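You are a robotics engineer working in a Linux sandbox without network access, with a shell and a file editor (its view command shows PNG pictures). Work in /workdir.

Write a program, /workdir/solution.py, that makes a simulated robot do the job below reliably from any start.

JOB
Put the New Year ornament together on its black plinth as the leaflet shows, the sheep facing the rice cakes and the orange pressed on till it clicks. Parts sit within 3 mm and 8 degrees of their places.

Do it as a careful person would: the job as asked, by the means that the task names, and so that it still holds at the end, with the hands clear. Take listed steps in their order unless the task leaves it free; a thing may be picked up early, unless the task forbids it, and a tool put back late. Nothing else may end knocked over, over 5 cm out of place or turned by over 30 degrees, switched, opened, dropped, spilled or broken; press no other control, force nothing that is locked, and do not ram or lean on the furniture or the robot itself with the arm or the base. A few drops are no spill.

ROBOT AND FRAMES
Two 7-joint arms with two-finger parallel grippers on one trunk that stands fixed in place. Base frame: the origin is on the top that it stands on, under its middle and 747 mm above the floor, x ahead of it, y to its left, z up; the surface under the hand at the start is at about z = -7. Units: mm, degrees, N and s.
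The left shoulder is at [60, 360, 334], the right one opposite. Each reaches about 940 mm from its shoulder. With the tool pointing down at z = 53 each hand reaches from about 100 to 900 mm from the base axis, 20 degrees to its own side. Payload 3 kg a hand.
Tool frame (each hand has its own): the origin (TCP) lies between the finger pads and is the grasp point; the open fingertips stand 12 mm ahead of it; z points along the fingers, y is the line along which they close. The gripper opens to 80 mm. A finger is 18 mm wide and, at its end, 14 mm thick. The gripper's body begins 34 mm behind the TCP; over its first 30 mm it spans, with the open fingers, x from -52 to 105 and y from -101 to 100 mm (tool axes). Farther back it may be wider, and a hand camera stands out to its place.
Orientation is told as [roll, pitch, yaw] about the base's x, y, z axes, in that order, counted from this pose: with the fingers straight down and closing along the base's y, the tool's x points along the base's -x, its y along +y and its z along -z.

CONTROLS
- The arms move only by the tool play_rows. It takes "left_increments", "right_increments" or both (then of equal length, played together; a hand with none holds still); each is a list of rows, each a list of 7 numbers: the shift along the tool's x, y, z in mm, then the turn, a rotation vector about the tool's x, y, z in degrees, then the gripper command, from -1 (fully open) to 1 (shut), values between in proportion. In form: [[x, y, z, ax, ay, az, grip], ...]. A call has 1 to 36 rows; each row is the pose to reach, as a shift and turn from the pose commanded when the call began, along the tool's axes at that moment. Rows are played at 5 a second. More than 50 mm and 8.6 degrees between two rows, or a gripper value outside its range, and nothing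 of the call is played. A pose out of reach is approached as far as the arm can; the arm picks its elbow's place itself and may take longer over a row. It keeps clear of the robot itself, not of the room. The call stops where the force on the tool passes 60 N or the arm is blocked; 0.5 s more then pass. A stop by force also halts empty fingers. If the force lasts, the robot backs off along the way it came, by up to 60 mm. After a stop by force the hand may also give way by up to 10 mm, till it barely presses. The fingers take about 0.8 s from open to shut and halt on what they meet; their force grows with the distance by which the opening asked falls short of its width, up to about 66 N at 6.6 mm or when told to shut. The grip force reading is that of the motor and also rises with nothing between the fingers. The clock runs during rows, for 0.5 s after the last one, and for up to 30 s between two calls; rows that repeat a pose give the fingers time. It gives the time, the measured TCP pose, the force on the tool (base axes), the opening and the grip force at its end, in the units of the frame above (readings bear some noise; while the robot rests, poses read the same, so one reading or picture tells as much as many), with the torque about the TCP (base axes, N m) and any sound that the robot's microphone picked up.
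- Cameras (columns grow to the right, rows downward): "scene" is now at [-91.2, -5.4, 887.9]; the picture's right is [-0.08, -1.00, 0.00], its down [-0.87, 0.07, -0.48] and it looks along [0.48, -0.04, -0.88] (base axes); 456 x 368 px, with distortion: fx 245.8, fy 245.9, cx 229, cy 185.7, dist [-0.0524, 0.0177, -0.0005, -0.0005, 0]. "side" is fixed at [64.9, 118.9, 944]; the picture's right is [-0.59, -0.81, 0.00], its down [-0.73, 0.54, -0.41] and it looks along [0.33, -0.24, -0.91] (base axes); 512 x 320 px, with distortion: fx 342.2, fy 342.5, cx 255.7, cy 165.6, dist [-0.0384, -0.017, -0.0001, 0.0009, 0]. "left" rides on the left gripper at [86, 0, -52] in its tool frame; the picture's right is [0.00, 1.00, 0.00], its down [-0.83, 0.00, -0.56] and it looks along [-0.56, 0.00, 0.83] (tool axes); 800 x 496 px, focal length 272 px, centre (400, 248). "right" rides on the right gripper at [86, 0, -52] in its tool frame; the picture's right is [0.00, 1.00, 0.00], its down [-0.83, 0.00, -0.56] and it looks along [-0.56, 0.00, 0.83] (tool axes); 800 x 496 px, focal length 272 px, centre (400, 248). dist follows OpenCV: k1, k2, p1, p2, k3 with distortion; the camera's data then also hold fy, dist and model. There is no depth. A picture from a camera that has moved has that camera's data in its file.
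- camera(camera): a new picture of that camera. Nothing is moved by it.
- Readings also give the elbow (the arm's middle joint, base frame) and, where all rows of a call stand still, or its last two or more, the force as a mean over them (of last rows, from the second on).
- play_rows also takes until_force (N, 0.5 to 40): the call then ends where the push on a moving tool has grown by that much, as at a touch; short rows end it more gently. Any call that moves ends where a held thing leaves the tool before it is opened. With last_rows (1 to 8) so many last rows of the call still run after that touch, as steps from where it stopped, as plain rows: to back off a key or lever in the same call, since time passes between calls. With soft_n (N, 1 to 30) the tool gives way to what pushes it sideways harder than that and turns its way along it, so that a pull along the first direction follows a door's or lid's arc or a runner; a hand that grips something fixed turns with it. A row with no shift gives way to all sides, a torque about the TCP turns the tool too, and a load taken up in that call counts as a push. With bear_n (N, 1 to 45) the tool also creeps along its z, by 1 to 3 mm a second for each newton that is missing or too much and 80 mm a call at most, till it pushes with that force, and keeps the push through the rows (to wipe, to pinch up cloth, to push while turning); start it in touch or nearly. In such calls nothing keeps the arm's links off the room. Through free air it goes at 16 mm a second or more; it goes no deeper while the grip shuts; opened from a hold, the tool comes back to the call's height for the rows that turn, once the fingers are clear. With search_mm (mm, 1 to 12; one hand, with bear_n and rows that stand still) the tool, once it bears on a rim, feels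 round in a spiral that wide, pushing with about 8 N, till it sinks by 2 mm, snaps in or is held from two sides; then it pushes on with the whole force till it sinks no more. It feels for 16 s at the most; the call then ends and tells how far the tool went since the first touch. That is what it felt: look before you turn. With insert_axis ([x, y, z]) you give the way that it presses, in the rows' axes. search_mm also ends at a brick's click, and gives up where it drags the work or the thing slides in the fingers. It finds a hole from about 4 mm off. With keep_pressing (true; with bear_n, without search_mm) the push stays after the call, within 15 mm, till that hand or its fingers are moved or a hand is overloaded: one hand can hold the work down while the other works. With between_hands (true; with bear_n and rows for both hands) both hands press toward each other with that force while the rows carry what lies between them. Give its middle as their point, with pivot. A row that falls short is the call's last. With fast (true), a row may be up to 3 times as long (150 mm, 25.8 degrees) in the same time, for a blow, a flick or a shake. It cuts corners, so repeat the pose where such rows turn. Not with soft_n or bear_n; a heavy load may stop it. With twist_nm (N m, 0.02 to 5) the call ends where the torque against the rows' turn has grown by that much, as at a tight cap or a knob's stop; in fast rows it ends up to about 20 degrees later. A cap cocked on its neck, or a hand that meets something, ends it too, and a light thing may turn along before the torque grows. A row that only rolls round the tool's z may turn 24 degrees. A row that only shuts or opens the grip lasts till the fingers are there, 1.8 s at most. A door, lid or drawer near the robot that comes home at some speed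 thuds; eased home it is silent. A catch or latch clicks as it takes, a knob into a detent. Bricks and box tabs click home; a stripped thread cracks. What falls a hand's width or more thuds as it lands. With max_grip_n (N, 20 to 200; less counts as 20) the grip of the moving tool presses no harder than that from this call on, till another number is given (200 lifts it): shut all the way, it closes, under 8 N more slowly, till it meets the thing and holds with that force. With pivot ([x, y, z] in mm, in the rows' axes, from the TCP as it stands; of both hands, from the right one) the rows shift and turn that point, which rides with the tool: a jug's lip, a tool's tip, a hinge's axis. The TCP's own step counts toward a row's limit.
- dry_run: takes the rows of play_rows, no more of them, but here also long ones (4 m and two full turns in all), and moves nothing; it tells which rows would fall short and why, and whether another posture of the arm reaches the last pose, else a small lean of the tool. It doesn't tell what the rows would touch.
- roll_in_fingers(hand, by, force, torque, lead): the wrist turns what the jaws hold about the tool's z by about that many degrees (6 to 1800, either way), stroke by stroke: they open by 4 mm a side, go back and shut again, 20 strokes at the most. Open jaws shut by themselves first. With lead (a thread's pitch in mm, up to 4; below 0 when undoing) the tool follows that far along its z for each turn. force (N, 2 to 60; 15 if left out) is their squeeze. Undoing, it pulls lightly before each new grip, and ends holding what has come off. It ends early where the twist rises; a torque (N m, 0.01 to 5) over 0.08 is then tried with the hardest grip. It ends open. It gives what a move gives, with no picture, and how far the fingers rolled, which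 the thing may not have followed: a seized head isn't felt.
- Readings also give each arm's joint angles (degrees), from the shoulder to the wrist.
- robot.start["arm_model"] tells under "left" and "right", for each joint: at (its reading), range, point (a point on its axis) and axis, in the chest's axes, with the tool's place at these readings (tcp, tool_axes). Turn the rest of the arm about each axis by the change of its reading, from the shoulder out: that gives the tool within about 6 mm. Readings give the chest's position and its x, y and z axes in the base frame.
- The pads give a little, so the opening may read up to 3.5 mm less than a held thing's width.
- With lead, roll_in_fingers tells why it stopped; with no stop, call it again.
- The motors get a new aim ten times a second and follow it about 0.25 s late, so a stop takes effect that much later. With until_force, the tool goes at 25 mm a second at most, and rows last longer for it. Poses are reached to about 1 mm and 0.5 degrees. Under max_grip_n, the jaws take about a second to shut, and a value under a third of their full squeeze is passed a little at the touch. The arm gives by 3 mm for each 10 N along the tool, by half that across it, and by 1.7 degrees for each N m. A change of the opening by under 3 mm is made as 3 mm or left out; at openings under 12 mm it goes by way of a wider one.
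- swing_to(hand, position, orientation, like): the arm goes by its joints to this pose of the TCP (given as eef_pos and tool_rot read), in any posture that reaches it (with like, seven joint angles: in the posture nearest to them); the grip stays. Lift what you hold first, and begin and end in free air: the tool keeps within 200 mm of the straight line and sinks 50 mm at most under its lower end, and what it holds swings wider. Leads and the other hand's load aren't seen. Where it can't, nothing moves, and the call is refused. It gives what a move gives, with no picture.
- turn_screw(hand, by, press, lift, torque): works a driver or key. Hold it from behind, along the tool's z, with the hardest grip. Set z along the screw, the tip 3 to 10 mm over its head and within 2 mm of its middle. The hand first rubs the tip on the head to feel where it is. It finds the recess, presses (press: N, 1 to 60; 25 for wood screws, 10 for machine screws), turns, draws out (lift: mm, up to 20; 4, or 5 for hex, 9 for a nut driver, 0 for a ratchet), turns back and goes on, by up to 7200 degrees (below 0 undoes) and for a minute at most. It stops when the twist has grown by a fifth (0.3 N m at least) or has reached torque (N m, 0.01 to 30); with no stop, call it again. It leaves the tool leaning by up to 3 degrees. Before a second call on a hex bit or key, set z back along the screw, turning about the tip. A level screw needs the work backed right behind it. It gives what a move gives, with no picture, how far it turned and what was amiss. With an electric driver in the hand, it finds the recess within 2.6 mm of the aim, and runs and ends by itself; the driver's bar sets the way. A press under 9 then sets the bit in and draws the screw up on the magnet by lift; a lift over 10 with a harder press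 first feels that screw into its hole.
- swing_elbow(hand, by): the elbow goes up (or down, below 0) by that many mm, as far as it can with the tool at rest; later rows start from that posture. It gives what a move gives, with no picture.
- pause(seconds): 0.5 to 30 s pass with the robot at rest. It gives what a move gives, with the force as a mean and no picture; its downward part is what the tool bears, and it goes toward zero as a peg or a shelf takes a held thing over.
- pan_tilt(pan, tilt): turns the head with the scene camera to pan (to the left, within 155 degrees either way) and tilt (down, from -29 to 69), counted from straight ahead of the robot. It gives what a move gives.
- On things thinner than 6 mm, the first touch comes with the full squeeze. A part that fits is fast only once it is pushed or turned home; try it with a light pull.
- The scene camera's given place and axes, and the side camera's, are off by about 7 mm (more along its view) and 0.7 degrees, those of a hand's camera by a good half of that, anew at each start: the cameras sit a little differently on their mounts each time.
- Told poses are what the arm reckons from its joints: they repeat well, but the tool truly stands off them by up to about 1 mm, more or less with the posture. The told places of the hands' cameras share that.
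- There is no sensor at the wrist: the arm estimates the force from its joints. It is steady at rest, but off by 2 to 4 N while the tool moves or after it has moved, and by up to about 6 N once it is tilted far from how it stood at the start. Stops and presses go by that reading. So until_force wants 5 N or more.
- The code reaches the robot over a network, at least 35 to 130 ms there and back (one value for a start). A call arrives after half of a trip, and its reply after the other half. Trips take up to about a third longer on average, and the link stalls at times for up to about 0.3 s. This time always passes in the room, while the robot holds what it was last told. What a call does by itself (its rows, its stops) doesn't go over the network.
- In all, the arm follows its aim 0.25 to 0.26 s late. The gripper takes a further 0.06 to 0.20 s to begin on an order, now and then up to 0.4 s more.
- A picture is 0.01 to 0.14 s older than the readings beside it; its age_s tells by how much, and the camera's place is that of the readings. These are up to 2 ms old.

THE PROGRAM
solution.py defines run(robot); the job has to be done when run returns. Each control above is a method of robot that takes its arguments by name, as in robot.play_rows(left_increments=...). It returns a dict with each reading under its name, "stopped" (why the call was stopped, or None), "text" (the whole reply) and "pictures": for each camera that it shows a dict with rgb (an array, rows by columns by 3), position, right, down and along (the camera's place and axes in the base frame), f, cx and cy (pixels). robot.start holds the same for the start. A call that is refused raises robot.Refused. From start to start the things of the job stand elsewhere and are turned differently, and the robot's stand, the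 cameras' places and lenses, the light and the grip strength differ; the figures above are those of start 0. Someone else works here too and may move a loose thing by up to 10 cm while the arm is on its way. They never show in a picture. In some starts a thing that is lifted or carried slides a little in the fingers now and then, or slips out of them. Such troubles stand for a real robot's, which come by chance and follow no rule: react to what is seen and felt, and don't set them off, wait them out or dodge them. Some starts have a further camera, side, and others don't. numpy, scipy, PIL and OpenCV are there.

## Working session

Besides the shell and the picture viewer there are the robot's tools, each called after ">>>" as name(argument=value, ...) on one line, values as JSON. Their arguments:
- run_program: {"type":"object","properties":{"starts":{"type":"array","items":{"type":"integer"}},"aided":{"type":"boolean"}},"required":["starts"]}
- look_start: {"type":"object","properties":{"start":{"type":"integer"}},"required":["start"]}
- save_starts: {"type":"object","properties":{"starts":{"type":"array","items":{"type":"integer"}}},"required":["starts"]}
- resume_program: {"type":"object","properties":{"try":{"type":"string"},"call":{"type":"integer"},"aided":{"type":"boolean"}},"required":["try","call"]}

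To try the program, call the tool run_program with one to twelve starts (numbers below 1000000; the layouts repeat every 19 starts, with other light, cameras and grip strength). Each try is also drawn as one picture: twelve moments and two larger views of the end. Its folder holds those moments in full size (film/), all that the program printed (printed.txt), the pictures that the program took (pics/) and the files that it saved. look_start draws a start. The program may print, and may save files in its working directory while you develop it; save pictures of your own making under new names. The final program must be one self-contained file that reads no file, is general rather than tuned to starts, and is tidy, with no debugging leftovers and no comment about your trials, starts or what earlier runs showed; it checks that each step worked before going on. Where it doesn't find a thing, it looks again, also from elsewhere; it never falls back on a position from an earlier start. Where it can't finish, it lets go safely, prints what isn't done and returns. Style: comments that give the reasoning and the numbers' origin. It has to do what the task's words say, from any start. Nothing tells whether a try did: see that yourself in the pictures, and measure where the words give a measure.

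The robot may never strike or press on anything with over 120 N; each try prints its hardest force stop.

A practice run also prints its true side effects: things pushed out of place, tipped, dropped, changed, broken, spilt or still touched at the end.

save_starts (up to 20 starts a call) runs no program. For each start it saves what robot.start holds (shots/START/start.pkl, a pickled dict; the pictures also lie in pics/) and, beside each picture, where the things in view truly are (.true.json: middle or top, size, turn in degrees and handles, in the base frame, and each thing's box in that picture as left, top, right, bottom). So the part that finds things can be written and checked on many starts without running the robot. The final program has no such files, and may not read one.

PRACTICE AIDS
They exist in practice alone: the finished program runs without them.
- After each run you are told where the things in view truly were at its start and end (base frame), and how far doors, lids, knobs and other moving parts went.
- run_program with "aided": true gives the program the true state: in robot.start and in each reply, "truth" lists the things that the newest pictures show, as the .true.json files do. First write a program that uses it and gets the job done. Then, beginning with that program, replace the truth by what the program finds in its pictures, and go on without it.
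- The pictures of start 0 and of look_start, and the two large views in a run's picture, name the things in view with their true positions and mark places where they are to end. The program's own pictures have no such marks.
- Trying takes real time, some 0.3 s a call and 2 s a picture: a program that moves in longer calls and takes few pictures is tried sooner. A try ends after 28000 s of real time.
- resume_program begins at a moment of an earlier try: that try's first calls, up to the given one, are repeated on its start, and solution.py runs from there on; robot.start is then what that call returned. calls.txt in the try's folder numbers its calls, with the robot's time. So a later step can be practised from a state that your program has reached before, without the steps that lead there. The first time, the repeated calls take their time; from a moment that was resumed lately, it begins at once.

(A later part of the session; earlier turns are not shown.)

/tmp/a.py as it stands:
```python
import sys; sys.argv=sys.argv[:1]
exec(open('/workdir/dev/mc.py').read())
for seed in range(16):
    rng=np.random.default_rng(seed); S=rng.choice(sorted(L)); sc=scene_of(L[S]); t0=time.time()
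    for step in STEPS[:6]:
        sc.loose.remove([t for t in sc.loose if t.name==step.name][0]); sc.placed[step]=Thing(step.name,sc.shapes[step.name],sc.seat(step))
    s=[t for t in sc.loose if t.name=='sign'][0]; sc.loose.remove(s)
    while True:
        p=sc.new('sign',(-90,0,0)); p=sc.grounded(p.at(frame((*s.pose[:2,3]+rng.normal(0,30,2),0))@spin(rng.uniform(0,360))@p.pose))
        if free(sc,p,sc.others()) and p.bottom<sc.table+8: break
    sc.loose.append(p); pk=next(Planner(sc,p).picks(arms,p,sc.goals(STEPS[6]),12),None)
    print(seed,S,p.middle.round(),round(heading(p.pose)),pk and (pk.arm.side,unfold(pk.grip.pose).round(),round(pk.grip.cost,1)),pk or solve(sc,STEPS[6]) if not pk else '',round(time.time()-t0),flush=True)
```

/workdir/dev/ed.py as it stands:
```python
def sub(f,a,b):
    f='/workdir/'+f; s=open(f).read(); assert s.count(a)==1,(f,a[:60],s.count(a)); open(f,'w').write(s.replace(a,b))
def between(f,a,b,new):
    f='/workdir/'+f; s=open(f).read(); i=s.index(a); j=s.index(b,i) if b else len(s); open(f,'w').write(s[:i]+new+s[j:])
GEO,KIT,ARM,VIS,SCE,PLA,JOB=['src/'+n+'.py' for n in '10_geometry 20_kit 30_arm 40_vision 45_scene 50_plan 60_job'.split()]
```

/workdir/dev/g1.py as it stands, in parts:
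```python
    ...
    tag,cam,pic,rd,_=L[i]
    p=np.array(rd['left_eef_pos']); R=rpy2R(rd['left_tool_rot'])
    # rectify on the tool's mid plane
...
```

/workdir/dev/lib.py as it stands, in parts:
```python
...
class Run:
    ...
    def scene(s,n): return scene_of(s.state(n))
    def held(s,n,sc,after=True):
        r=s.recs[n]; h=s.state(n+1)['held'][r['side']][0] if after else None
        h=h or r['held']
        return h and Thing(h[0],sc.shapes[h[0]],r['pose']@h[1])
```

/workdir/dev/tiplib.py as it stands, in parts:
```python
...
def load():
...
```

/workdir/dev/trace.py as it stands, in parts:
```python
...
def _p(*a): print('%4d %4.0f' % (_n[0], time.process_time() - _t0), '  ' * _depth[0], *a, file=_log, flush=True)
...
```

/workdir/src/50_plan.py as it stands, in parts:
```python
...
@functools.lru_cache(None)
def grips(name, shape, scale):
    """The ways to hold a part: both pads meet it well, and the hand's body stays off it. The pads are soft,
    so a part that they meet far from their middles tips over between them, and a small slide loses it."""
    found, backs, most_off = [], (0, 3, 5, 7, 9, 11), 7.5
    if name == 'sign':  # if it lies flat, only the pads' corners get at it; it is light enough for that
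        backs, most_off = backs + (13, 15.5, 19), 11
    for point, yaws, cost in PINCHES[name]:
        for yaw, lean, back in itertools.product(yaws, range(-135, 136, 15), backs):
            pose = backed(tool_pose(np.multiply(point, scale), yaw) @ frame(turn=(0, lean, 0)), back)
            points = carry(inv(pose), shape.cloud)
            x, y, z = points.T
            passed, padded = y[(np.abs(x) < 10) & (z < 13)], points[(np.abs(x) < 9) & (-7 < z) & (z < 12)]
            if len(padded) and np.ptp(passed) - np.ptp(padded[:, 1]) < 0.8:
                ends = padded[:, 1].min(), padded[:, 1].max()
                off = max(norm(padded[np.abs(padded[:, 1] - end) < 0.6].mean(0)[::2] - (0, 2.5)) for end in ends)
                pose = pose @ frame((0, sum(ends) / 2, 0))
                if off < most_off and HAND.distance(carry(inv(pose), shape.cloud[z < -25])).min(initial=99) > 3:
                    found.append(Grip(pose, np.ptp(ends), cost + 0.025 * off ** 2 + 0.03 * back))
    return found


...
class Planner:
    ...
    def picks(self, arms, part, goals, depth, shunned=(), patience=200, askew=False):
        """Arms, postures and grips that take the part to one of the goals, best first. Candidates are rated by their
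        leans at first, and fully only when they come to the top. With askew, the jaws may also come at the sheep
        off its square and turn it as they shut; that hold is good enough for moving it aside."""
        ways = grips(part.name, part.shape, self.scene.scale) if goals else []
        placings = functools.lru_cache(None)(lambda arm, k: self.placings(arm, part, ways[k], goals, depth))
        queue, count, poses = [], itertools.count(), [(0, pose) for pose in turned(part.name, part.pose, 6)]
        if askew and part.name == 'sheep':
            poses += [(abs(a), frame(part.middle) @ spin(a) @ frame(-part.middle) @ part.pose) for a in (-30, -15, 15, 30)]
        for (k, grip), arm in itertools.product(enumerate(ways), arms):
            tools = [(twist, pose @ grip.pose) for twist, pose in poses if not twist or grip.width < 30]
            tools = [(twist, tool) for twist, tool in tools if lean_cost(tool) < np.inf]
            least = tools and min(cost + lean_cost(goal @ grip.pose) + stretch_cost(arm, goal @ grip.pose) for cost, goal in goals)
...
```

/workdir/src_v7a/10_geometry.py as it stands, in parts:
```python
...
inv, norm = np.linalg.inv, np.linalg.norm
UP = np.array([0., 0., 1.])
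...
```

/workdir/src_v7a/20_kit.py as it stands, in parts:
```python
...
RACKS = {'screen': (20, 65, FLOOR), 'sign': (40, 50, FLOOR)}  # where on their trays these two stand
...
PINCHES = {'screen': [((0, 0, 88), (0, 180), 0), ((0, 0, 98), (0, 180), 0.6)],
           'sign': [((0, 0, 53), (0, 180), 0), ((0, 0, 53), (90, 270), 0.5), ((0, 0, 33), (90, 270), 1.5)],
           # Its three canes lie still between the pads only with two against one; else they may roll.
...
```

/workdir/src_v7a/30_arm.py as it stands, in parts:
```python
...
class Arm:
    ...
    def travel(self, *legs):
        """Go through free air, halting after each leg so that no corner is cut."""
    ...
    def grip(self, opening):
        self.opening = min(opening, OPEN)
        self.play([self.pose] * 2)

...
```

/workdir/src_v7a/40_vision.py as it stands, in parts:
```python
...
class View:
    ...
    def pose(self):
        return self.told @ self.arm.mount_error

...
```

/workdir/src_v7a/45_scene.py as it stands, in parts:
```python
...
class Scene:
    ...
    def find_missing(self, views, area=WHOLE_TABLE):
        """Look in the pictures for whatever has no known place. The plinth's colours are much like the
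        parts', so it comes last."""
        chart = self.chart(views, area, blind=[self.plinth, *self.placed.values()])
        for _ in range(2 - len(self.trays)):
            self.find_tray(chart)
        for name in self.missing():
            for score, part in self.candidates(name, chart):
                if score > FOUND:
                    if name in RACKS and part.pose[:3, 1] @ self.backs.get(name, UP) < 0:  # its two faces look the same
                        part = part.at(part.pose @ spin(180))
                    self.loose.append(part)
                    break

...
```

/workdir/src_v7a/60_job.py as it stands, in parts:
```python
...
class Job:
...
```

```bash
cd /workdir && export OMP_NUM_THREADS=1 OPENBLAS_NUM_THREADS=1 && cat > /tmp/e.py <<'EOF'
exec(open('/workdir/dev/ed.py').read())
sub(KIT,", ((0, 0, 33), (90, 270), 1.5)],","],")
sub(PLA,'''def grips(name, shape, scale):
    """The ways to hold a part: both pads meet it well, and the hand's body stays off it. The pads are soft,
    so a part that they meet far from their middles tips over between them, and a small slide loses it."""
    found, backs, most_off = [], (0, 3, 5, 7, 9, 11), 7.5
    if name == 'sign':  # if it lies flat, only the pads' corners get at it; it is light enough for that
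        backs, most_off = backs + (13, 15.5, 19), 11
''','''def grips(name, shape, scale, lying):
    """The ways to hold a part: both pads meet it well, and the hand's body stays off it. The pads are soft,
    so a part that they meet far from their middles tips over between them, and a small slide loses it."""
    found, backs, most_off = [], (0, 3, 5, 7, 9, 11), 7.5
    if name == 'sign' and lying:  # only the pads' corners get at its edges then; it is light enough for that
        backs, most_off = (11, 13, 15.5, 19), 13
''')
sub(PLA,"ways = grips(part.name, part.shape, self.scene.scale) if goals else []","ways = grips(part.name, part.shape, self.scene.scale, part.pose[2, 2] < 0.5) if goals else []")
sub(SCE,'''                    if name in RACKS and part.pose[:3, 1] @ self.backs.get(name, UP) < 0:  # its two faces look the same
''','''                    # A board's two faces look the same. Its back stays where it was; if it lies, it is the lower face.
                    if name in RACKS and part.pose[:3, 1] @ (self.backs.get(name, UP) - 2 * UP) < 0:
''')
EOF
python3 /tmp/e.py && grep -n "grips(" src/* dev/*.py | grep -v solution_023; timeout 560 python3 /tmp/a.py
```

```text
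src/50_plan.py:15:def grips(name, shape, scale, lying):
src/50_plan.py:149:        ways = grips(part.name, part.shape, self.scene.scale, part.pose[2, 2] < 0.5) if goals else []
dev/top.py:7:  P=Planner(sc,part); ways=grips(part.name,part.shape,sc.scale); C=collections.Counter()
dev/whypick.py:9:ways=grips(part.name,part.shape,sc.scale); C=collections.Counter()
0 16 [424. 320.   2.] 38 None [sig] 6
1 11 [308. 135.   1.] 100 None [sig] 11
2 16 [430. 323.   2.] 68 ('right', array([ -0., -16.,  59., -90.,  60.,  -0.,   0.]), np.float64(4.4))  1
3 16 [425. 337.   2.] -54 None [sig] 9
4 14 [338. 314.   6.] 29 None [sig] 9
5 14 [290. 224.   6.] 103 None [sig] 7
6 9 [410.  74.  -1.] 135 None [sig] 3
7 18 [313. 127.  10.] 13 ('right', array([ -0., -13.,  65.,  90.,  45.,  -0.,   0.]), np.float64(4.2))  1
8 14 [306. 278.   6.] 6 None [sig] 8
9 9 [316. 246.   6.] 2 None [sig] 4
10 15 [386. 245.   8.] -153 ('left', array([ -0., -13.,  60., -90.,  60.,  -0.,   0.]), np.float64(3.2))  1
11 2 [436. 174.   3.] 10 ('left', array([ -0., -13.,  60., -90.,  60.,  -0.,   0.]), np.float64(4.1))  1
12 13 [338. 107.   2.] 72 ('right', array([ -0., -13.,  60.,  90.,  60.,  -0.,   0.]), np.float64(3.2))  1
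13 17 [322. 161.   6.] -15 None [sig] 2
14 2 [422. 146.   2.] -86 None [sig] 4
15 17 [229. 136.   5.] 62 None [sig][sig] 10
```

```bash
cd /workdir && export OMP_NUM_THREADS=1 OPENBLAS_NUM_THREADS=1 && sed -i 's/(11, 13, 15.5, 19), 13$/(11, 13, 15.5, 19), 12/' src/50_plan.py && sed -i 's/grips(part.name,part.shape,sc.scale)/grips(part.name,part.shape,sc.scale,part.pose[2,2]<0.5)/' dev/top.py dev/whypick.py && cat > dev/mkinject.py <<'EOF'
# mkinject.py "{start: [(name, share of the way across)], ...}" -> /tmp/inj.py (dev only: lets go of a carried part to exercise the recovery)
import sys, pickle
plan = eval(sys.argv[1])
key = {tuple(pickle.load(open(f'/workdir/shots/{s}/start.pkl', 'rb'))['left_eef_pos']): v for s, v in plan.items()}
open('/tmp/inj.py', 'w').write('''
_PLAN = %r
_approach = Job.approach
def _inj(self, arm, legs):
    todo = _PLAN[min(_PLAN, key=lambda k: norm(np.subtract(k, self.robot.start['left_eef_pos'])))]
    if arm.held and todo and todo[0][0] == arm.held.name:
        _, share = todo.pop(0)
        if share >= 0: arm.travel(legs[0], legs[1][:int(round(share * len(legs[1])))])
        _p('INJECT', arm.held.name, share, (arm.pose @ arm.held.pose)[:3, 3].round()); print('inject', arm.held.name, share)
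        arm.robot.play_rows(**{arm.side + '_increments': [[0] * 6 + [1 - 2 * (arm.gap + 8) / 80]] * 2})
        arm.grip(0); arm.grip(0)
    return _approach(self, arm, legs)
Job.approach = _inj
''' % key)
EOF
python3 dev/mkinject.py "{0:[('sign',0.2),('sheep',0.3)],3:[('bamboo',0.3),('sign',0.4)],4:[('large cake',0.3),('sheep',0.1)],5:[('orange',0.3),('sign',0.1)],6:[('small cake',0.5),('sheep',0.6)],8:[('bamboo',0.7),('orange',0.1)],10:[('large cake',0.8),('sign',0.7)],16:[('orange',0.8),('sheep',1.0)]}" && dev/build.sh dev/trace.py /tmp/inj.py; (timeout 300 python3 /tmp/a.py | cut -c1-100)
```

```text
0 16 [424. 320.   2.] 38 None [sig] 6
1 11 [308. 135.   1.] 100 None [sig] 11
2 16 [430. 323.   2.] 68 ('right', array([ -0., -16.,  59., -90.,  60.,  -0.,   0.]), np.float64(4.4
3 16 [425. 337.   2.] -54 None [sig] 8
4 14 [338. 314.   6.] 29 None [sig] 9
5 14 [290. 224.   6.] 103 None [sig] 7
6 9 [410.  74.  -1.] 135 None [sig] 3
7 18 [313. 127.  10.] 13 ('right', array([ -0., -13.,  65.,  90.,  45.,  -0.,   0.]), np.float64(4.2
8 14 [306. 278.   6.] 6 None [sig] 8
9 9 [316. 246.   6.] 2 None [sig] 4
10 15 [386. 245.   8.] -153 ('left', array([ -0., -13.,  60., -90.,  60.,  -0.,   0.]), np.float64(3
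11 2 [436. 174.   3.] 10 ('left', array([ -0., -13.,  60., -90.,  60.,  -0.,   0.]), np.float64(4.1)
12 13 [338. 107.   2.] 72 ('right', array([ -0., -13.,  60.,  90.,  60.,  -0.,   0.]), np.float64(3.
13 17 [322. 161.   6.] -15 None [sig] 3
14 2 [422. 146.   2.] -86 None [sig] 4
15 17 [229. 136.   5.] 62 None [sig][sig] 10
```

>>> run_program(starts=[0,3,4,5,6,8,10,16], aided=true)

```text
start 0: the program ran to its end; ended at 811 s after 589 calls; force stops 0; side effects: none; picture: runs/034_start0/film.png
truly, at the start (base frame, mm): ornament plinth middle [352.0, -97.0, 42.0], turned 7.0 degrees; large rice cake middle [294.0, 104.0, 9.0], turned -81.0 degrees; small rice cake middle [355.0, -311.0, 8.0], turned -81.0 degrees; gold screen middle [472.0, -355.0, 53.0], turned -81.0 degrees; bamboo decoration middle [381.0, 53.0, 31.0], turned 26.0 degrees; bamboo decoration middle [520.0, -327.0, 31.0], turned -40.0 degrees; greeting sign middle [383.0, 118.0, 29.0], turned -81.0 degrees; clay sheep middle [446.0, -216.0, 12.0], turned -15.0 degrees; wooden orange middle [253.0, 240.0, 4.0], turned 164.0 degrees; ornament leaflet middle [593.0, -62.0, 126.0], turned -82.0 degrees; rice cake board middle [330.0, 148.0, 4.0], turned -81.0 degrees; blue t-shirt middle [415.0, 420.0, 4.0], its own corners (two of the hem, then the upper outer ends) [[530.0, 462.0, 4.0], [540.0, 396.0, 1.0], [455.0, 353.0, 2.0], [435.0, 497.0, 4.0]], the middle of its top edge [537.0, 441.0, 0.0], 27% lying open; gold screen board middle [409.0, -346.0, 4.0], turned -81.0 degrees; yuzu soap middle [611.0, 456.0, 12.0], turned -81.0 degrees
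truly, at the end (base frame, mm): ornament plinth middle [353.0, -98.0, 42.0], turned 7.0 degrees; large rice cake middle [355.0, -109.0, 53.0], turned 44.0 degrees; small rice cake middle [354.0, -109.0, 72.0], turned 65.0 degrees; gold screen middle [347.0, -47.0, 66.0], turned 7.0 degrees; bamboo decoration middle [272.0, -83.0, 50.0], turned 9.0 degrees; bamboo decoration middle [428.0, -63.0, 50.0], turned 6.0 degrees; greeting sign middle [394.0, 2.0, -4.0], turned -160.0 degrees; clay sheep middle [446.0, -216.0, 12.0], turned -15.0 degrees; wooden orange middle [354.0, -109.0, 93.0], turned 163.0 degrees
small cake: the small cake is not where it was
inject sign 0.2
sign: the sign slipped out of the fingers
sign: the sign is not where it was
sign: the sign is not where it was
sign: the sign has been moved
sign: the sign is not where it was
sign: the sign is not where it was
sign: the sign is not where it was
sign: the sign is not where it was
sign: the sign is not where it was
sign: the sign is not where it was
sign: the sign is not where it was
sign: the sign is not where it was
sign: the sign is not where it was
sign: the sign is not where it was
Not done: the sign could not be put in its place; the sign is not in its place; the sheep is not in its place

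start 3: the program ran to its end; ended at 929 s after 608 calls; force stops 0; side effects: none; picture: runs/034_start3/film.png
truly, at the start (base frame, mm): ornament plinth middle [265.0, -60.0, 43.0], turned -150.0 degrees; large rice cake middle [236.0, 191.0, 10.0], turned -85.0 degrees; small rice cake middle [267.0, -226.0, 8.0], turned -85.0 degrees; gold screen middle [383.0, -279.0, 54.0], turned -85.0 degrees; bamboo decoration middle [240.0, 126.0, 32.0], turned -6.0 degrees; bamboo decoration middle [300.0, -310.0, 38.0], turned 163.0 degrees; greeting sign middle [327.0, 199.0, 30.0], turned -85.0 degrees; clay sheep middle [317.0, -366.0, 13.0], turned -3.0 degrees; wooden orange middle [300.0, 131.0, 5.0], turned 171.0 degrees; ornament leaflet middle [520.0, -70.0, 126.0], turned -86.0 degrees; gold screen board middle [319.0, -265.0, 5.0], turned -85.0 degrees; yuzu soap middle [577.0, 520.0, 6.0], turned -85.0 degrees; blue t-shirt middle [379.0, 498.0, 5.0], its own corners (two of the hem, then the upper outer ends) [[497.0, 532.0, 5.0], [502.0, 466.0, 2.0], [414.0, 428.0, 3.0], [404.0, 573.0, 5.0]], the middle of its top edge [503.0, 510.0, 1.0], 27% lying open
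truly, at the end (base frame, mm): ornament plinth middle [265.0, -60.0, 43.0], turned -150.0 degrees; large rice cake middle [259.0, -50.0, 54.0], turned -171.0 degrees; small rice cake middle [259.0, -49.0, 75.0], turned -101.0 degrees; gold screen middle [290.0, -105.0, 68.0], turned -150.0 degrees; bamboo decoration middle [208.0, -121.0, 51.0], turned -152.0 degrees; bamboo decoration middle [346.0, -42.0, 51.0], turned -151.0 degrees; greeting sign middle [311.0, 11.0, 43.0], turned 29.0 degrees; clay sheep middle [183.0, -62.0, 32.0], turned -150.0 degrees; wooden orange middle [259.0, -50.0, 96.0], turned 178.0 degrees
inject bamboo 0.3
bamboo: the bamboo slipped out of the fingers
inject sign 0.4
sign: the sign slipped out of the fingers
The ornament is together.

start 4: the program ran to its end; ended at 1183 s after 805 calls; force stops 0; side effects: none; picture: runs/034_start4/film.png
truly, at the start (base frame, mm): ornament plinth middle [318.0, 1.0, 47.0], turned 164.0 degrees; large rice cake middle [335.0, 158.0, 14.0], turned -98.0 degrees; small rice cake middle [249.0, -276.0, 12.0], turned -86.0 degrees; gold screen middle [361.0, -331.0, 57.0], turned -86.0 degrees; bamboo decoration middle [298.0, 304.0, 35.0], turned -76.0 degrees; bamboo decoration middle [315.0, -359.0, 41.0], turned -33.0 degrees; greeting sign middle [424.0, 145.0, 33.0], turned -98.0 degrees; clay sheep middle [229.0, -389.0, 22.0], turned 8.0 degrees; wooden orange middle [507.0, 255.0, 9.0], turned 15.0 degrees; ornament leaflet middle [569.0, -64.0, 130.0], turned -101.0 degrees; blue t-shirt middle [544.0, 423.0, 9.0], its own corners (two of the hem, then the upper outer ends) [[667.0, 429.0, 9.0], [657.0, 363.0, 6.0], [563.0, 347.0, 7.0], [587.0, 491.0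, 9.0]], the middle of its top edge [668.0, 406.0, 5.0], 27% lying open; yuzu soap middle [742.0, 399.0, 27.0], turned 85.0 degrees; rice cake board middle [383.0, 189.0, 9.0], turned -98.0 degrees
truly, at the end (base frame, mm): ornament plinth middle [318.0, 2.0, 47.0], turned 164.0 degrees; large rice cake middle [321.0, 13.0, 57.0], turned 151.0 degrees; small rice cake middle [321.0, 13.0, 77.0], turned 27.0 degrees; gold screen middle [305.0, -48.0, 76.0], turned 164.0 degrees; bamboo decoration middle [236.0, 0.0, 54.0], turned 162.0 degrees; bamboo decoration middle [387.0, -44.0, 54.0], turned 163.0 degrees; greeting sign middle [399.0, 18.0, 47.0], turned 164.0 degrees; clay sheep middle [285.0, -116.0, 8.0], turned -91.0 degrees; wooden orange middle [321.0, 13.0, 98.0], turned -85.0 degrees
inject large cake 0.3
large cake: the large cake slipped out of the fingers
inject sheep 0.1
sheep: the sheep slipped out of the fingers
sheep: the sheep is not where it was
Not done: the sheep could not be put in its place; the sheep is not in its place

start 5: the program ran to its end; ended at 922 s after 600 calls; force stops 0; side effects: none; picture: runs/034_start5/film.png
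truly, at the start (base frame, mm): ornament plinth middle [290.0, -69.0, 50.0], turned -36.0 degrees; large rice cake middle [231.0, 174.0, 16.0], turned -75.0 degrees; small rice cake middle [341.0, -281.0, 14.0], turned -73.0 degrees; gold screen middle [467.0, -310.0, 61.0], turned -73.0 degrees; bamboo decoration middle [259.0, 98.0, 38.0], turned -4.0 degrees; bamboo decoration middle [419.0, -360.0, 44.0], turned 95.0 degrees; greeting sign middle [321.0, 198.0, 36.0], turned -75.0 degrees; clay sheep middle [412.0, -305.0, 24.0], turned 22.0 degrees; wooden orange middle [370.0, 302.0, 11.0], turned 77.0 degrees; yuzu soap middle [516.0, 538.0, 12.0], turned -75.0 degrees; ornament leaflet middle [545.0, 35.0, 131.0], turned -75.0 degrees; blue t-shirt middle [325.0, 483.0, 10.0], its own corners (two of the hem, then the upper outer ends) [[435.0, 537.0, 10.0], [452.0, 472.0, 7.0], [372.0, 420.0, 8.0], [337.0, 561.0, 10.0]], the middle of its top edge [445.0, 516.0, 6.0], 27% lying open; gold screen board middle [401.0, -309.0, 11.0], turned -73.0 degrees; rice cake board middle [264.0, 223.0, 11.0], turned -75.0 degrees
truly, at the end (base frame, mm): ornament plinth middle [290.0, -69.0, 50.0], turned -36.0 degrees; large rice cake middle [284.0, -78.0, 61.0], turned 13.0 degrees; small rice cake middle [283.0, -78.0, 82.0], turned 14.0 degrees; gold screen middle [322.0, -26.0, 75.0], turned -36.0 degrees; bamboo decoration middle [371.0, -96.0, 58.0], turned -38.0 degrees; bamboo decoration middle [240.0, 1.0, 58.0], turned -35.0 degrees; greeting sign middle [321.0, 198.0, 36.0], turned -75.0 degrees; clay sheep middle [412.0, -305.0, 24.0], turned 22.0 degrees; wooden orange middle [283.0, -78.0, 103.0], turned -5.0 degrees
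small cake: the screen tray has been moved
inject orange 0.3
orange: the orange slipped out of the fingers
sign: the screen tray has been moved
sign: the screen tray has been moved
sign: the screen tray has been moved
sign: the screen tray has been moved
sign: the screen tray has been moved
sign: the screen tray has been moved
sign: the screen tray has been moved
sign: the screen tray has been moved
sign: the screen tray has been moved
sign: the screen tray has been moved
sign: the screen tray has been moved
sign: the screen tray has been moved
sign: the screen tray has been moved
sign: the screen tray has been moved
Not done: the sign could not be put in its place; the sign is not in its place; the sheep is not in its place

start 6: the program ran to its end; ended at 972 s after 654 calls; force stops 0; side effects: none; picture: runs/034_start6/film.png
truly, at the start (base frame, mm): ornament plinth middle [274.0, -64.0, 46.0], turned -106.0 degrees; large rice cake middle [295.0, 161.0, 13.0], turned -81.0 degrees; small rice cake middle [360.0, -244.0, 11.0], turned -86.0 degrees; gold screen middle [472.0, -298.0, 56.0], turned -86.0 degrees; bamboo decoration middle [255.0, 242.0, 40.0], turned -170.0 degrees; bamboo decoration middle [438.0, -337.0, 40.0], turned 97.0 degrees; greeting sign middle [383.0, 176.0, 32.0], turned -81.0 degrees; clay sheep middle [429.0, -228.0, 21.0], turned -28.0 degrees; wooden orange middle [345.0, 308.0, 8.0], turned 33.0 degrees; ornament leaflet middle [592.0, 2.0, 129.0], turned -79.0 degrees; rice cake board middle [330.0, 205.0, 8.0], turned -81.0 degrees; blue t-shirt middle [414.0, 499.0, 8.0], its own corners (two of the hem, then the upper outer ends) [[529.0, 541.0, 8.0], [539.0, 475.0, 5.0], [454.0, 431.0,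 6.0], [435.0, 576.0, 8.0]], the middle of its top edge [537.0, 519.0, 4.0], 27% lying open; yuzu soap middle [610.0, 534.0, 8.0], turned -81.0 degrees; gold screen board middle [410.0, -283.0, 8.0], turned -86.0 degrees
truly, at the end (base frame, mm): ornament plinth middle [274.0, -64.0, 46.0], turned -106.0 degrees; large rice cake middle [263.0, -61.0, 56.0], turned -93.0 degrees; small rice cake middle [527.0, -187.0, 17.0], turned 124.0 degrees; gold screen middle [323.0, -78.0, 70.0], turned -106.0 degrees; bamboo decoration middle [318.0, 4.0, 53.0], turned -104.0 degrees; bamboo decoration middle [275.0, -146.0, 53.0], turned -108.0 degrees; greeting sign middle [383.0, 176.0, 32.0], turned -81.0 degrees; clay sheep middle [429.0, -228.0, 21.0], turned -28.0 degrees; wooden orange middle [345.0, 308.0, 8.0], turned 33.0 degrees
inject small cake 0.5
small cake: the small cake slipped out of the fingers
Not done: the small cake could not be put in its place; the small cake is not in its place; the orange is not in its place; the sign is not in its place; the sheep is not in its place; the orange was not heard to click

start 8: the program ran to its end; ended at 758 s after 500 calls; force stops 0; side effects: none; picture: runs/034_start8/film.png
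truly, at the start (base frame, mm): ornament plinth middle [285.0, 75.0, 42.0], turned -159.0 degrees; large rice cake middle [354.0, 273.0, 10.0], turned -106.0 degrees; small rice cake middle [224.0, -152.0, 8.0], turned -99.0 degrees; gold screen middle [321.0, -231.0, 53.0], turned -99.0 degrees; bamboo decoration middle [433.0, 329.0, 37.0], turned -157.0 degrees; bamboo decoration middle [272.0, -228.0, 37.0], turned 168.0 degrees; greeting sign middle [440.0, 248.0, 29.0], turned -106.0 degrees; clay sheep middle [186.0, -242.0, 18.0], turned 71.0 degrees; wooden orange middle [350.0, 380.0, 10.0], turned 35.0 degrees; ornament leaflet middle [572.0, 70.0, 126.0], turned -104.0 degrees; blue t-shirt middle [603.0, 525.0, 5.0], its own corners (two of the hem, then the upper outer ends) [[725.0, 517.0, 5.0], [708.0, 453.0, 2.0], [613.0, 447.0, 3.0], [652.0, 587.0, 5.0]], the middle of its top edge [724.0, 494.0, 1.0], 27% lying open; rice cake board middle [405.0, 297.0, 5.0], turned -106.0 degrees
truly, at the end (base frame, mm): ornament plinth middle [285.0, 75.0, 42.0], turned -160.0 degrees; large rice cake middle [282.0, 86.0, 53.0], turned 151.0 degrees; small rice cake middle [281.0, 86.0, 73.0], turned 88.0 degrees; gold screen middle [303.0, 28.0, 66.0], turned -160.0 degrees; bamboo decoration middle [221.0, 25.0, 50.0], turned -160.0 degrees; bamboo decoration middle [367.0, 80.0, 50.0], turned -160.0 degrees; greeting sign middle [341.0, 136.0, 42.0], turned -160.0 degrees; clay sheep middle [206.0, 86.0, 31.0], turned -159.0 degrees; wooden orange middle [281.0, 86.0, 94.0], turned 1.0 degrees
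inject bamboo 0.7
bamboo: the bamboo slipped out of the fingers
inject orange 0.1
orange: the orange slipped out of the fingers
The ornament is together.

start 10: the program ran to its end; ended at 1733 s after 1131 calls; force stops 0; side effects: none; picture: runs/034_start10/film.png
truly, at the start (base frame, mm): ornament plinth middle [225.0, -92.0, 43.0], turned -77.0 degrees; large rice cake middle [249.0, 115.0, 9.0], turned -66.0 degrees; small rice cake middle [299.0, -319.0, 7.0], turned -53.0 degrees; gold screen middle [430.0, -302.0, 55.0], turned -53.0 degrees; bamboo decoration middle [178.0, 89.0, 32.0], turned -77.0 degrees; bamboo decoration middle [442.0, -402.0, 32.0], turned -80.0 degrees; greeting sign middle [336.0, 154.0, 29.0], turned -66.0 degrees; clay sheep middle [369.0, -347.0, 17.0], turned 68.0 degrees; wooden orange middle [187.0, 197.0, 9.0], turned -166.0 degrees; ornament leaflet middle [542.0, -27.0, 124.0], turned -78.0 degrees; gold screen board middle [366.0, -325.0, 3.0], turned -53.0 degrees
truly, at the end (base frame, mm): ornament plinth middle [225.0, -92.0, 43.0], turned -77.0 degrees; large rice cake middle [213.0, -95.0, 55.0], turned 75.0 degrees; small rice cake middle [213.0, -95.0, 76.0], turned -133.0 degrees; gold screen middle [277.0, -81.0, 69.0], turned -77.0 degrees; bamboo decoration middle [268.0, -168.0, 52.0], turned -77.0 degrees; bamboo decoration middle [232.0, -5.0, 52.0], turned -78.0 degrees; greeting sign middle [291.0, 206.0, 0.0], turned 39.0 degrees; clay sheep middle [369.0, -348.0, 17.0], turned 68.0 degrees; wooden orange middle [213.0, -95.0, 98.0], turned 30.0 degrees
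screen: no hand gets over the screen
screen: no hand gets over the screen
screen: no hand gets over the screen
screen: no hand gets over the screen
inject large cake 0.8
large cake: the large cake slipped out of the fingers
large cake: the large cake is not where it was
large cake: the large cake is not where it was
large cake: the large cake is not where it was
large cake: the large cake is not where it was
large cake: the large cake is not where it was
large cake: the large cake is not where it was
large cake: the large cake is not where it was
large cake: the large cake is not where it was
inject sign 0.7
sign: the sign slipped out of the fingers
sign: the fingers did not get round the sign
sign: the sign is not where it was
sign: the sign is not where it was
sign: the sign slipped out of the fingers
sign: the sign is not where it was
sign: the sign is not where it was
sign: the sign is not where it was
sign: the fingers did not get round the sign
Not done: the sign could not be put in its place; the sign is not in its place; the sheep is not in its place

start 16: the program ran to its end; ended at 1128 s after 721 calls; force stops 0; side effects: none; picture: runs/034_start16/film.png
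truly, at the start (base frame, mm): ornament plinth middle [285.0, 115.0, 41.0], turned 17.0 degrees; large rice cake middle [319.0, 306.0, 9.0], turned -108.0 degrees; small rice cake middle [212.0, -63.0, 7.0], turned -109.0 degrees; gold screen middle [294.0, -154.0, 51.0], turned -109.0 degrees; bamboo decoration middle [418.0, 443.0, 30.0], turned -96.0 degrees; bamboo decoration middle [176.0, -221.0, 30.0], turned 171.0 degrees; greeting sign middle [403.0, 279.0, 28.0], turned -108.0 degrees; clay sheep middle [253.0, -114.0, 17.0], turned -56.0 degrees; wooden orange middle [496.0, 344.0, 4.0], turned -174.0 degrees; ornament leaflet middle [543.0, 74.0, 125.0], turned -107.0 degrees; blue t-shirt middle [570.0, 565.0, 3.0], its own corners (two of the hem, then the upper outer ends) [[692.0, 557.0, 4.0], [675.0, 493.0, 1.0], [580.0, 487.0, 2.0], [619.0, 627.0, 4.0]], the middle of its top edge [690.0, 535.0, 0.0], 27% lying open; rice cake board middle [370.0, 328.0, 3.0], turned -108.0 degrees; yuzu soap middle [764.0, 519.0, 5.0], turned -104.0 degrees
truly, at the end (base frame, mm): ornament plinth middle [286.0, 115.0, 41.0], turned 17.0 degrees; large rice cake middle [290.0, 104.0, 51.0], turned 31.0 degrees; small rice cake middle [290.0, 104.0, 71.0], turned -112.0 degrees; gold screen middle [270.0, 166.0, 64.0], turned 17.0 degrees; bamboo decoration middle [206.0, 115.0, 48.0], turned 18.0 degrees; bamboo decoration middle [353.0, 160.0, 48.0], turned 14.0 degrees; greeting sign middle [403.0, 279.0, 28.0], turned -108.0 degrees; clay sheep middle [253.0, -114.0, 17.0], turned -56.0 degrees; wooden orange middle [281.0, 151.0, 47.0], turned -105.0 degrees
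inject orange 0.8
orange: the orange slipped out of the fingers
Not done: the orange could not be put in its place; the orange is not in its place; the sign is not in its place; the sheep is not in its place; the orange was not heard to click
```

```bash
cd /workdir; for d in runs/01[2-9]_* runs/02[0-4]_*; do grep -H "slipped\|tray has been" $d/printed.txt; done | sort | uniq -c | cut -c1-120; ls -d runs/01[2-9]_* runs/02[0-4]_* | wc -l; cat dev/tr.sh; cat dev/show.py | head -30; sed -n 1,200p dev/lib.py
```

```text
      1 runs/013_start7/printed.txt:screen: the screen slipped out of the fingers
      1 runs/016_start19/printed.txt:screen: the screen tray has been moved
      2 runs/016_start22/printed.txt:bamboo: the bamboo slipped out of the fingers
      1 runs/021_start40/printed.txt:sheep: the sheep slipped out of the fingers
      1 runs/024_start71/printed.txt:the small cake slipped out of the fingers
84
#!/bin/bash
# tr.sh RUN 'from-regex' N [skip] : compact trace
grep -v "fit fitted\|look_at\|= way_to.*-> (\|= feel\|recheck.*-> () \|= fetch.*True\|< aim\|> aim\|watch_plinth\|> verify\|fit sits\|= misfit" /workdir/runs/$1/trace.txt | sed -n "/$2/,\$p" | sed -E "s/hand would fall short: row [0-9, ]+/ /; s/hand out of reach, approached as far as the arm can: row [0-9, ]+/ OOR /; s/the force on the tool changed by as much as w/TOUCH/; s/\{'until_force': ([0-9.]+)\}/uf\1/; s/ +/ /g; s/\. / /g; s/-0 /0 /g; s/; another posture.*//" | cut -c1-${W:-200} | tail -n +${4:-1} | head -$3
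# show.py RUN n [n...] : views with the next state's models drawn; n may be like 12:3 (zoom 3 on the held part) or 12f (full, clean)
exec(open('/workdir/dev/lib.py').read())
R=Run(sys.argv[1]); ims=[]
for a in sys.argv[2:]:
    n=int(a.split(':')[0].rstrip('f')); v=R.view(n); sc=R.scene(n+1); h=R.held(n,sc); things=sc.others()+([h] if h else [])
    z=float(a.split(':')[1]) if ':' in a else 1
    im=np.clip(v.rgb*min(2,245/np.percentile(v.rgb,99)),0,255).astype('u1'); im=cv2.resize(im,None,fx=z,fy=z,interpolation=cv2.INTER_CUBIC)
    if 'f' not in a:
        for t in things:
            for p in (v.project(Edges(t,v,1,[o for o in things if o is not t],2).points)+.5)*z-.5: cv2.circle(im,tuple(np.round(p).astype(int).tolist()),0 if z<3 else 1,(0,255,255),-1)
    if z>1:
        c=(v.project(h.middle if h else carry(v.tool,(0,0,60)))*z).astype(int); w=260; c=np.clip(c,w,(im.shape[1]-w,im.shape[0]-w)); im=im[c[1]-w:c[1]+w,c[0]-w:c[0]+w]
    im=np.ascontiguousarray(im[::-1,::-1]); cv2.putText(im,str(n),(5,20),0,.7,(255,255,0),2); ims.append(im)
sheet(ims,'/workdir/v/a.png')
import sys,glob,time,pickle; sys.path.insert(0,'/workdir/dev')
for _f in sorted(glob.glob('/workdir/src/*.py')): exec(compile(open(_f).read(),_f,'exec'))
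np.set_printoptions(precision=2,suppress=True,linewidth=170)
from types import SimpleNamespace as NS
class FakeArm:
    def __init__(s,side): s.side=side; s.mount_error=np.eye(4); s.held=None
def mkview(l,arm):
    arm.pose,arm.gap=l['pose'],l['gap']; v=View(l['pic'],arm); v.tag=l.get('tag'); return v
vec=lambda M:np.r_[M[:3,3],turn_of(M)]
def oldsets():
    CAL,PL,_=pickle.load(open('/workdir/dev/cal.pkl','rb')); out=[]
    FN={'screen':'goldscreen','bamboo':'bamboodecoration','large cake':'largecake','small cake':'smallcake','orange':'woodenorange','sign':'greetingsign','sheep':'claysheep'}
    for d,cal in CAL:
        log,truth=pickle.load(open(f'/workdir/{d}/log.pkl','rb')); arms={s:FakeArm(s) for s in SIDE}
        for s in SIDE: arms[s].mount_error=cal[s]@frame(turn=(-.5/272*57.3,0,0))
        pl=[p for p in PL if p[0]==d][0]
        things=[('plinth',pl[1])]+[(n,P) for n,f in FN.items() for dd,P,s in pickle.load(open(f'/workdir/dev/fit_{f}.pkl','rb'))[1] if dd==d]
        out.append(NS(d=d,views=[mkview(l,arms[l['side']]) for l in log[1:]],truth=truth,scale=pl[2],table=pl[1][2,3],things=things,arms=arms))
    return out
def draw(view,things,sc=3,pad=15,full=False,others=()):
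    px=np.vstack([view.project(Edges(t,view,1,others,1.5).points) for t in things]+[view.project(things[0].middle)[None]])
    lo=np.clip(px.min(0)-pad,0,(780,480)).astype(int); hi=np.maximum(px.max(0)+pad,lo+10).astype(int)
    if full: lo,hi=np.array([0,0]),np.array([800,496])
    im=view.rgb[lo[1]:hi[1],lo[0]:hi[0]]; im=np.clip(im*min(2,240/np.percentile(im,99)),0,255).astype('u1')
    im=cv2.resize(im,None,fx=sc,fy=sc,interpolation=cv2.INTER_CUBIC)
    for p in (px-lo+.5)*sc-.5: cv2.circle(im,tuple(np.round(p).astype(int).tolist()),0 if sc<5 else 1,(0,255,255),-1)
    return np.ascontiguousarray(im[::-1,::-1])
def sheet(ims,out,width=1600):
    rows=[];cur=[];w=0
    for im in ims:
        if cur and w+im.shape[1]>width: rows.append(cur);cur=[];w=0
        cur.append(im);w+=im.shape[1]
    rows.append(cur); W=max(sum(i.shape[1] for i in r) for r in rows)
    S=np.zeros((sum(max(i.shape[0] for i in r) for r in rows),W,3),'u1');y=0
    for r in rows:
        x=0
        for i in r: S[y:y+i.shape[0],x:x+i.shape[1]]=i;x+=i.shape[1]
        y+=max(i.shape[0] for i in r)
    cv2.imwrite(out,S[...,::-1])
TN={'gold screen':'screen','bamboo decoration':'bamboo','large rice cake':'large cake','small rice cake':'small cake','wooden orange':'orange','greeting sign':'sign','clay sheep':'sheep','ornament plinth':'plinth','ornament leaflet':'leaflet','rice cake board':'sign tray','gold screen board':'screen tray'}
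def truth_of(S):
    import json
    out={}
    for f in glob.glob(f'/workdir/shots/{S}/pics/*.true.json'):
        for t in json.load(open(f))['things']: out[(t['name'],tuple(t['centre']))]=t
    return list(out.values())
def true_scene(truth):
    sc=Scene(); pl=[t for t in truth if t['name']=='ornament plinth'][0]
    sc.table=pl['foot_top_z'][0]; sc.resize(pl['size'][0]/220)
    for t in truth:
        n=TN.get(t['name'])
        if not n: continue
        th=sc.new(n,(0,t['tilt'],0) if n=='orange' else (t['tilt'],0,0))
        P=spin(t['yaw'])@th.pose; P[:2,3]=0; m=carry(P,th.shape.middle) if n!='leaflet' else np.zeros(3)
        P[:2,3]=np.array(t['centre'][:2])-m[:2]; P[2,3]+=t['foot_top_z'][0]-sc.table if n!='leaflet' else 0
        if n=='leaflet': P[2,3]=sc.table
        th.pose=P
        if n=='plinth': sc.plinth=th
        elif n=='leaflet': sc.leaflet=th
        elif 'tray' in n: sc.trays.append(th)
        else: sc.loose.append(th)
    return sc
def scene_of(st):
    sc=Scene(); sc.table=st['table']; sc.resize(st['scale']); T=lambda d:d and Thing(d[0],sc.shapes[d[0]],d[1].copy())
    sc.leaflet,sc.plinth=T(st['leaflet']),T(st['plinth']); sc.trays,sc.loose,pl=[[*map(T,st[k])] for k in ('trays','loose','placed')]; sc.placed=dict(zip(st.get('steps') and [STEPS[k] for k in st['steps']] or STEPS,pl))
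    return sc
class Run:
    def __init__(s,d):
        s.d=d; s.recs,s.end=pickle.load(open(f'/workdir/runs/{d}/views.pkl','rb')); s.arms={k:FakeArm(k) for k in SIDE}
        for k in SIDE: s.arms[k].mount_error=s.end['mounts'][k]
    def view(s,n):
        r=s.recs[n]; v=mkview({**r,'pic':{**r['pic'],'rgb':cv2.imdecode(np.fromfile(f'/workdir/runs/{s.d}/views/{n}.bin','u1'),1)}},s.arms[r['side']]); v.n=n; return v
    def state(s,n): return s.recs[n]['state'] if n<len(s.recs) else s.end
    def scene(s,n): return scene_of(s.state(n))
    def held(s,n,sc,after=True):
        r=s.recs[n]; h=s.state(n+1)['held'][r['side']][0] if after else None
        h=h or r['held']
        return h and Thing(h[0],sc.shapes[h[0]],r['pose']@h[1])
```

```bash
cd /workdir && grep -n "tray" runs/034_start5/trace.txt | cut -c1-260 | head -30
```

```text
45:  83   30    = find tray map -> (0.64, tray[263.5 223.4  -2.3  -0.1  -0.2 104.8]) 
46:  83   37    = find tray map -> (0.59, tray[ 400.5 -309.5   -2.7   -0.1    0.   106.8]) 
53:  83   58  < survey -> None scale 0.979 table -1.4 plinth[289.8 -68.4  -1.4   0.    0.  -36.6] sign tray[263.6 223.4  -0.9   0.2  -0.1 -75.2] screen tray[ 400.4 -309.5   -1.    -0.1   -0.2  -73.3] screen[ 466.6 -309.4    5.4   -0.1   -0.1  -73.1] bamboo[ 41
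239: 237   85      = recheck (view54) -> (screen tray[ 400.4 -309.5   -1.    -0.1   -0.2  -73.3]) 
240: 237   85      ! bring the screen tray has been moved
241: 237   85      ! insert the screen tray has been moved
306: 300   91      = find tray map -> (0.26, tray[223.3 212.   -2.5  -0.3   0.2 104.8]) 
398: 386  109      = recheck (view88) -> (screen tray[223.5 212.   -0.4  -0.4   0.4 104.8]) 
399: 386  109      ! take the screen tray has been moved
400: 386  109    ! fetch the screen tray has been moved
409: 396  112      = find tray map -> (0.20, tray[251.9 268.6  -2.2  -0.1  -0.1 105. ]) 
411: 402  118      = recheck (view92) -> (screen tray[252.1 268.4  -1.    0.2  -0.2 -75. ]) 
412: 402  118      ! take the screen tray has been moved
413: 402  118    ! fetch the screen tray has been moved
422: 412  121      = find tray map -> (0.20, tray[440.7 317.6  -1.2   0.2  -0.1 105.3]) 
424: 418  127      = recheck (view96) -> (screen tray[440.7 317.5  -0.9   0.1   0.3 -74.7]) 
425: 418  127      ! take the screen tray has been moved
426: 418  127    ! fetch the screen tray has been moved
435: 428  130      = find tray map -> (0.21, tray[440.6 317.5  -1.4   0.1  -0.2 105.3]) 
437: 434  138      = recheck (view100) -> (screen tray[440.5 317.5  -0.8   0.3   0.1 -74.8]) 
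438: 434  138      ! take the screen tray has been moved
439: 434  138    ! fetch the screen tray has been moved
448: 444  141      = find tray map -> (0.22, tray[252.  268.9  -2.3  -0.1  -0.2 104.8]) 
450: 450  151      = recheck (view104) -> (screen tray[252.2 268.8  -0.8   0.3  -0.2 -75.2]) 
451: 450  151      ! take the screen tray has been moved
452: 450  151    ! fetch the screen tray has been moved
461: 460  154      = find tray map -> (0.25, tray[252.  269.1  -2.   -0.1  -0.1 104.9]) 
463: 466  164      = recheck (view108) -> (screen tray[252.1 269.   -0.9   0.3  -0.2 -75.2]) 
464: 466  164      ! take the screen tray has been moved
465: 466  164    ! fetch the screen tray has been moved
```

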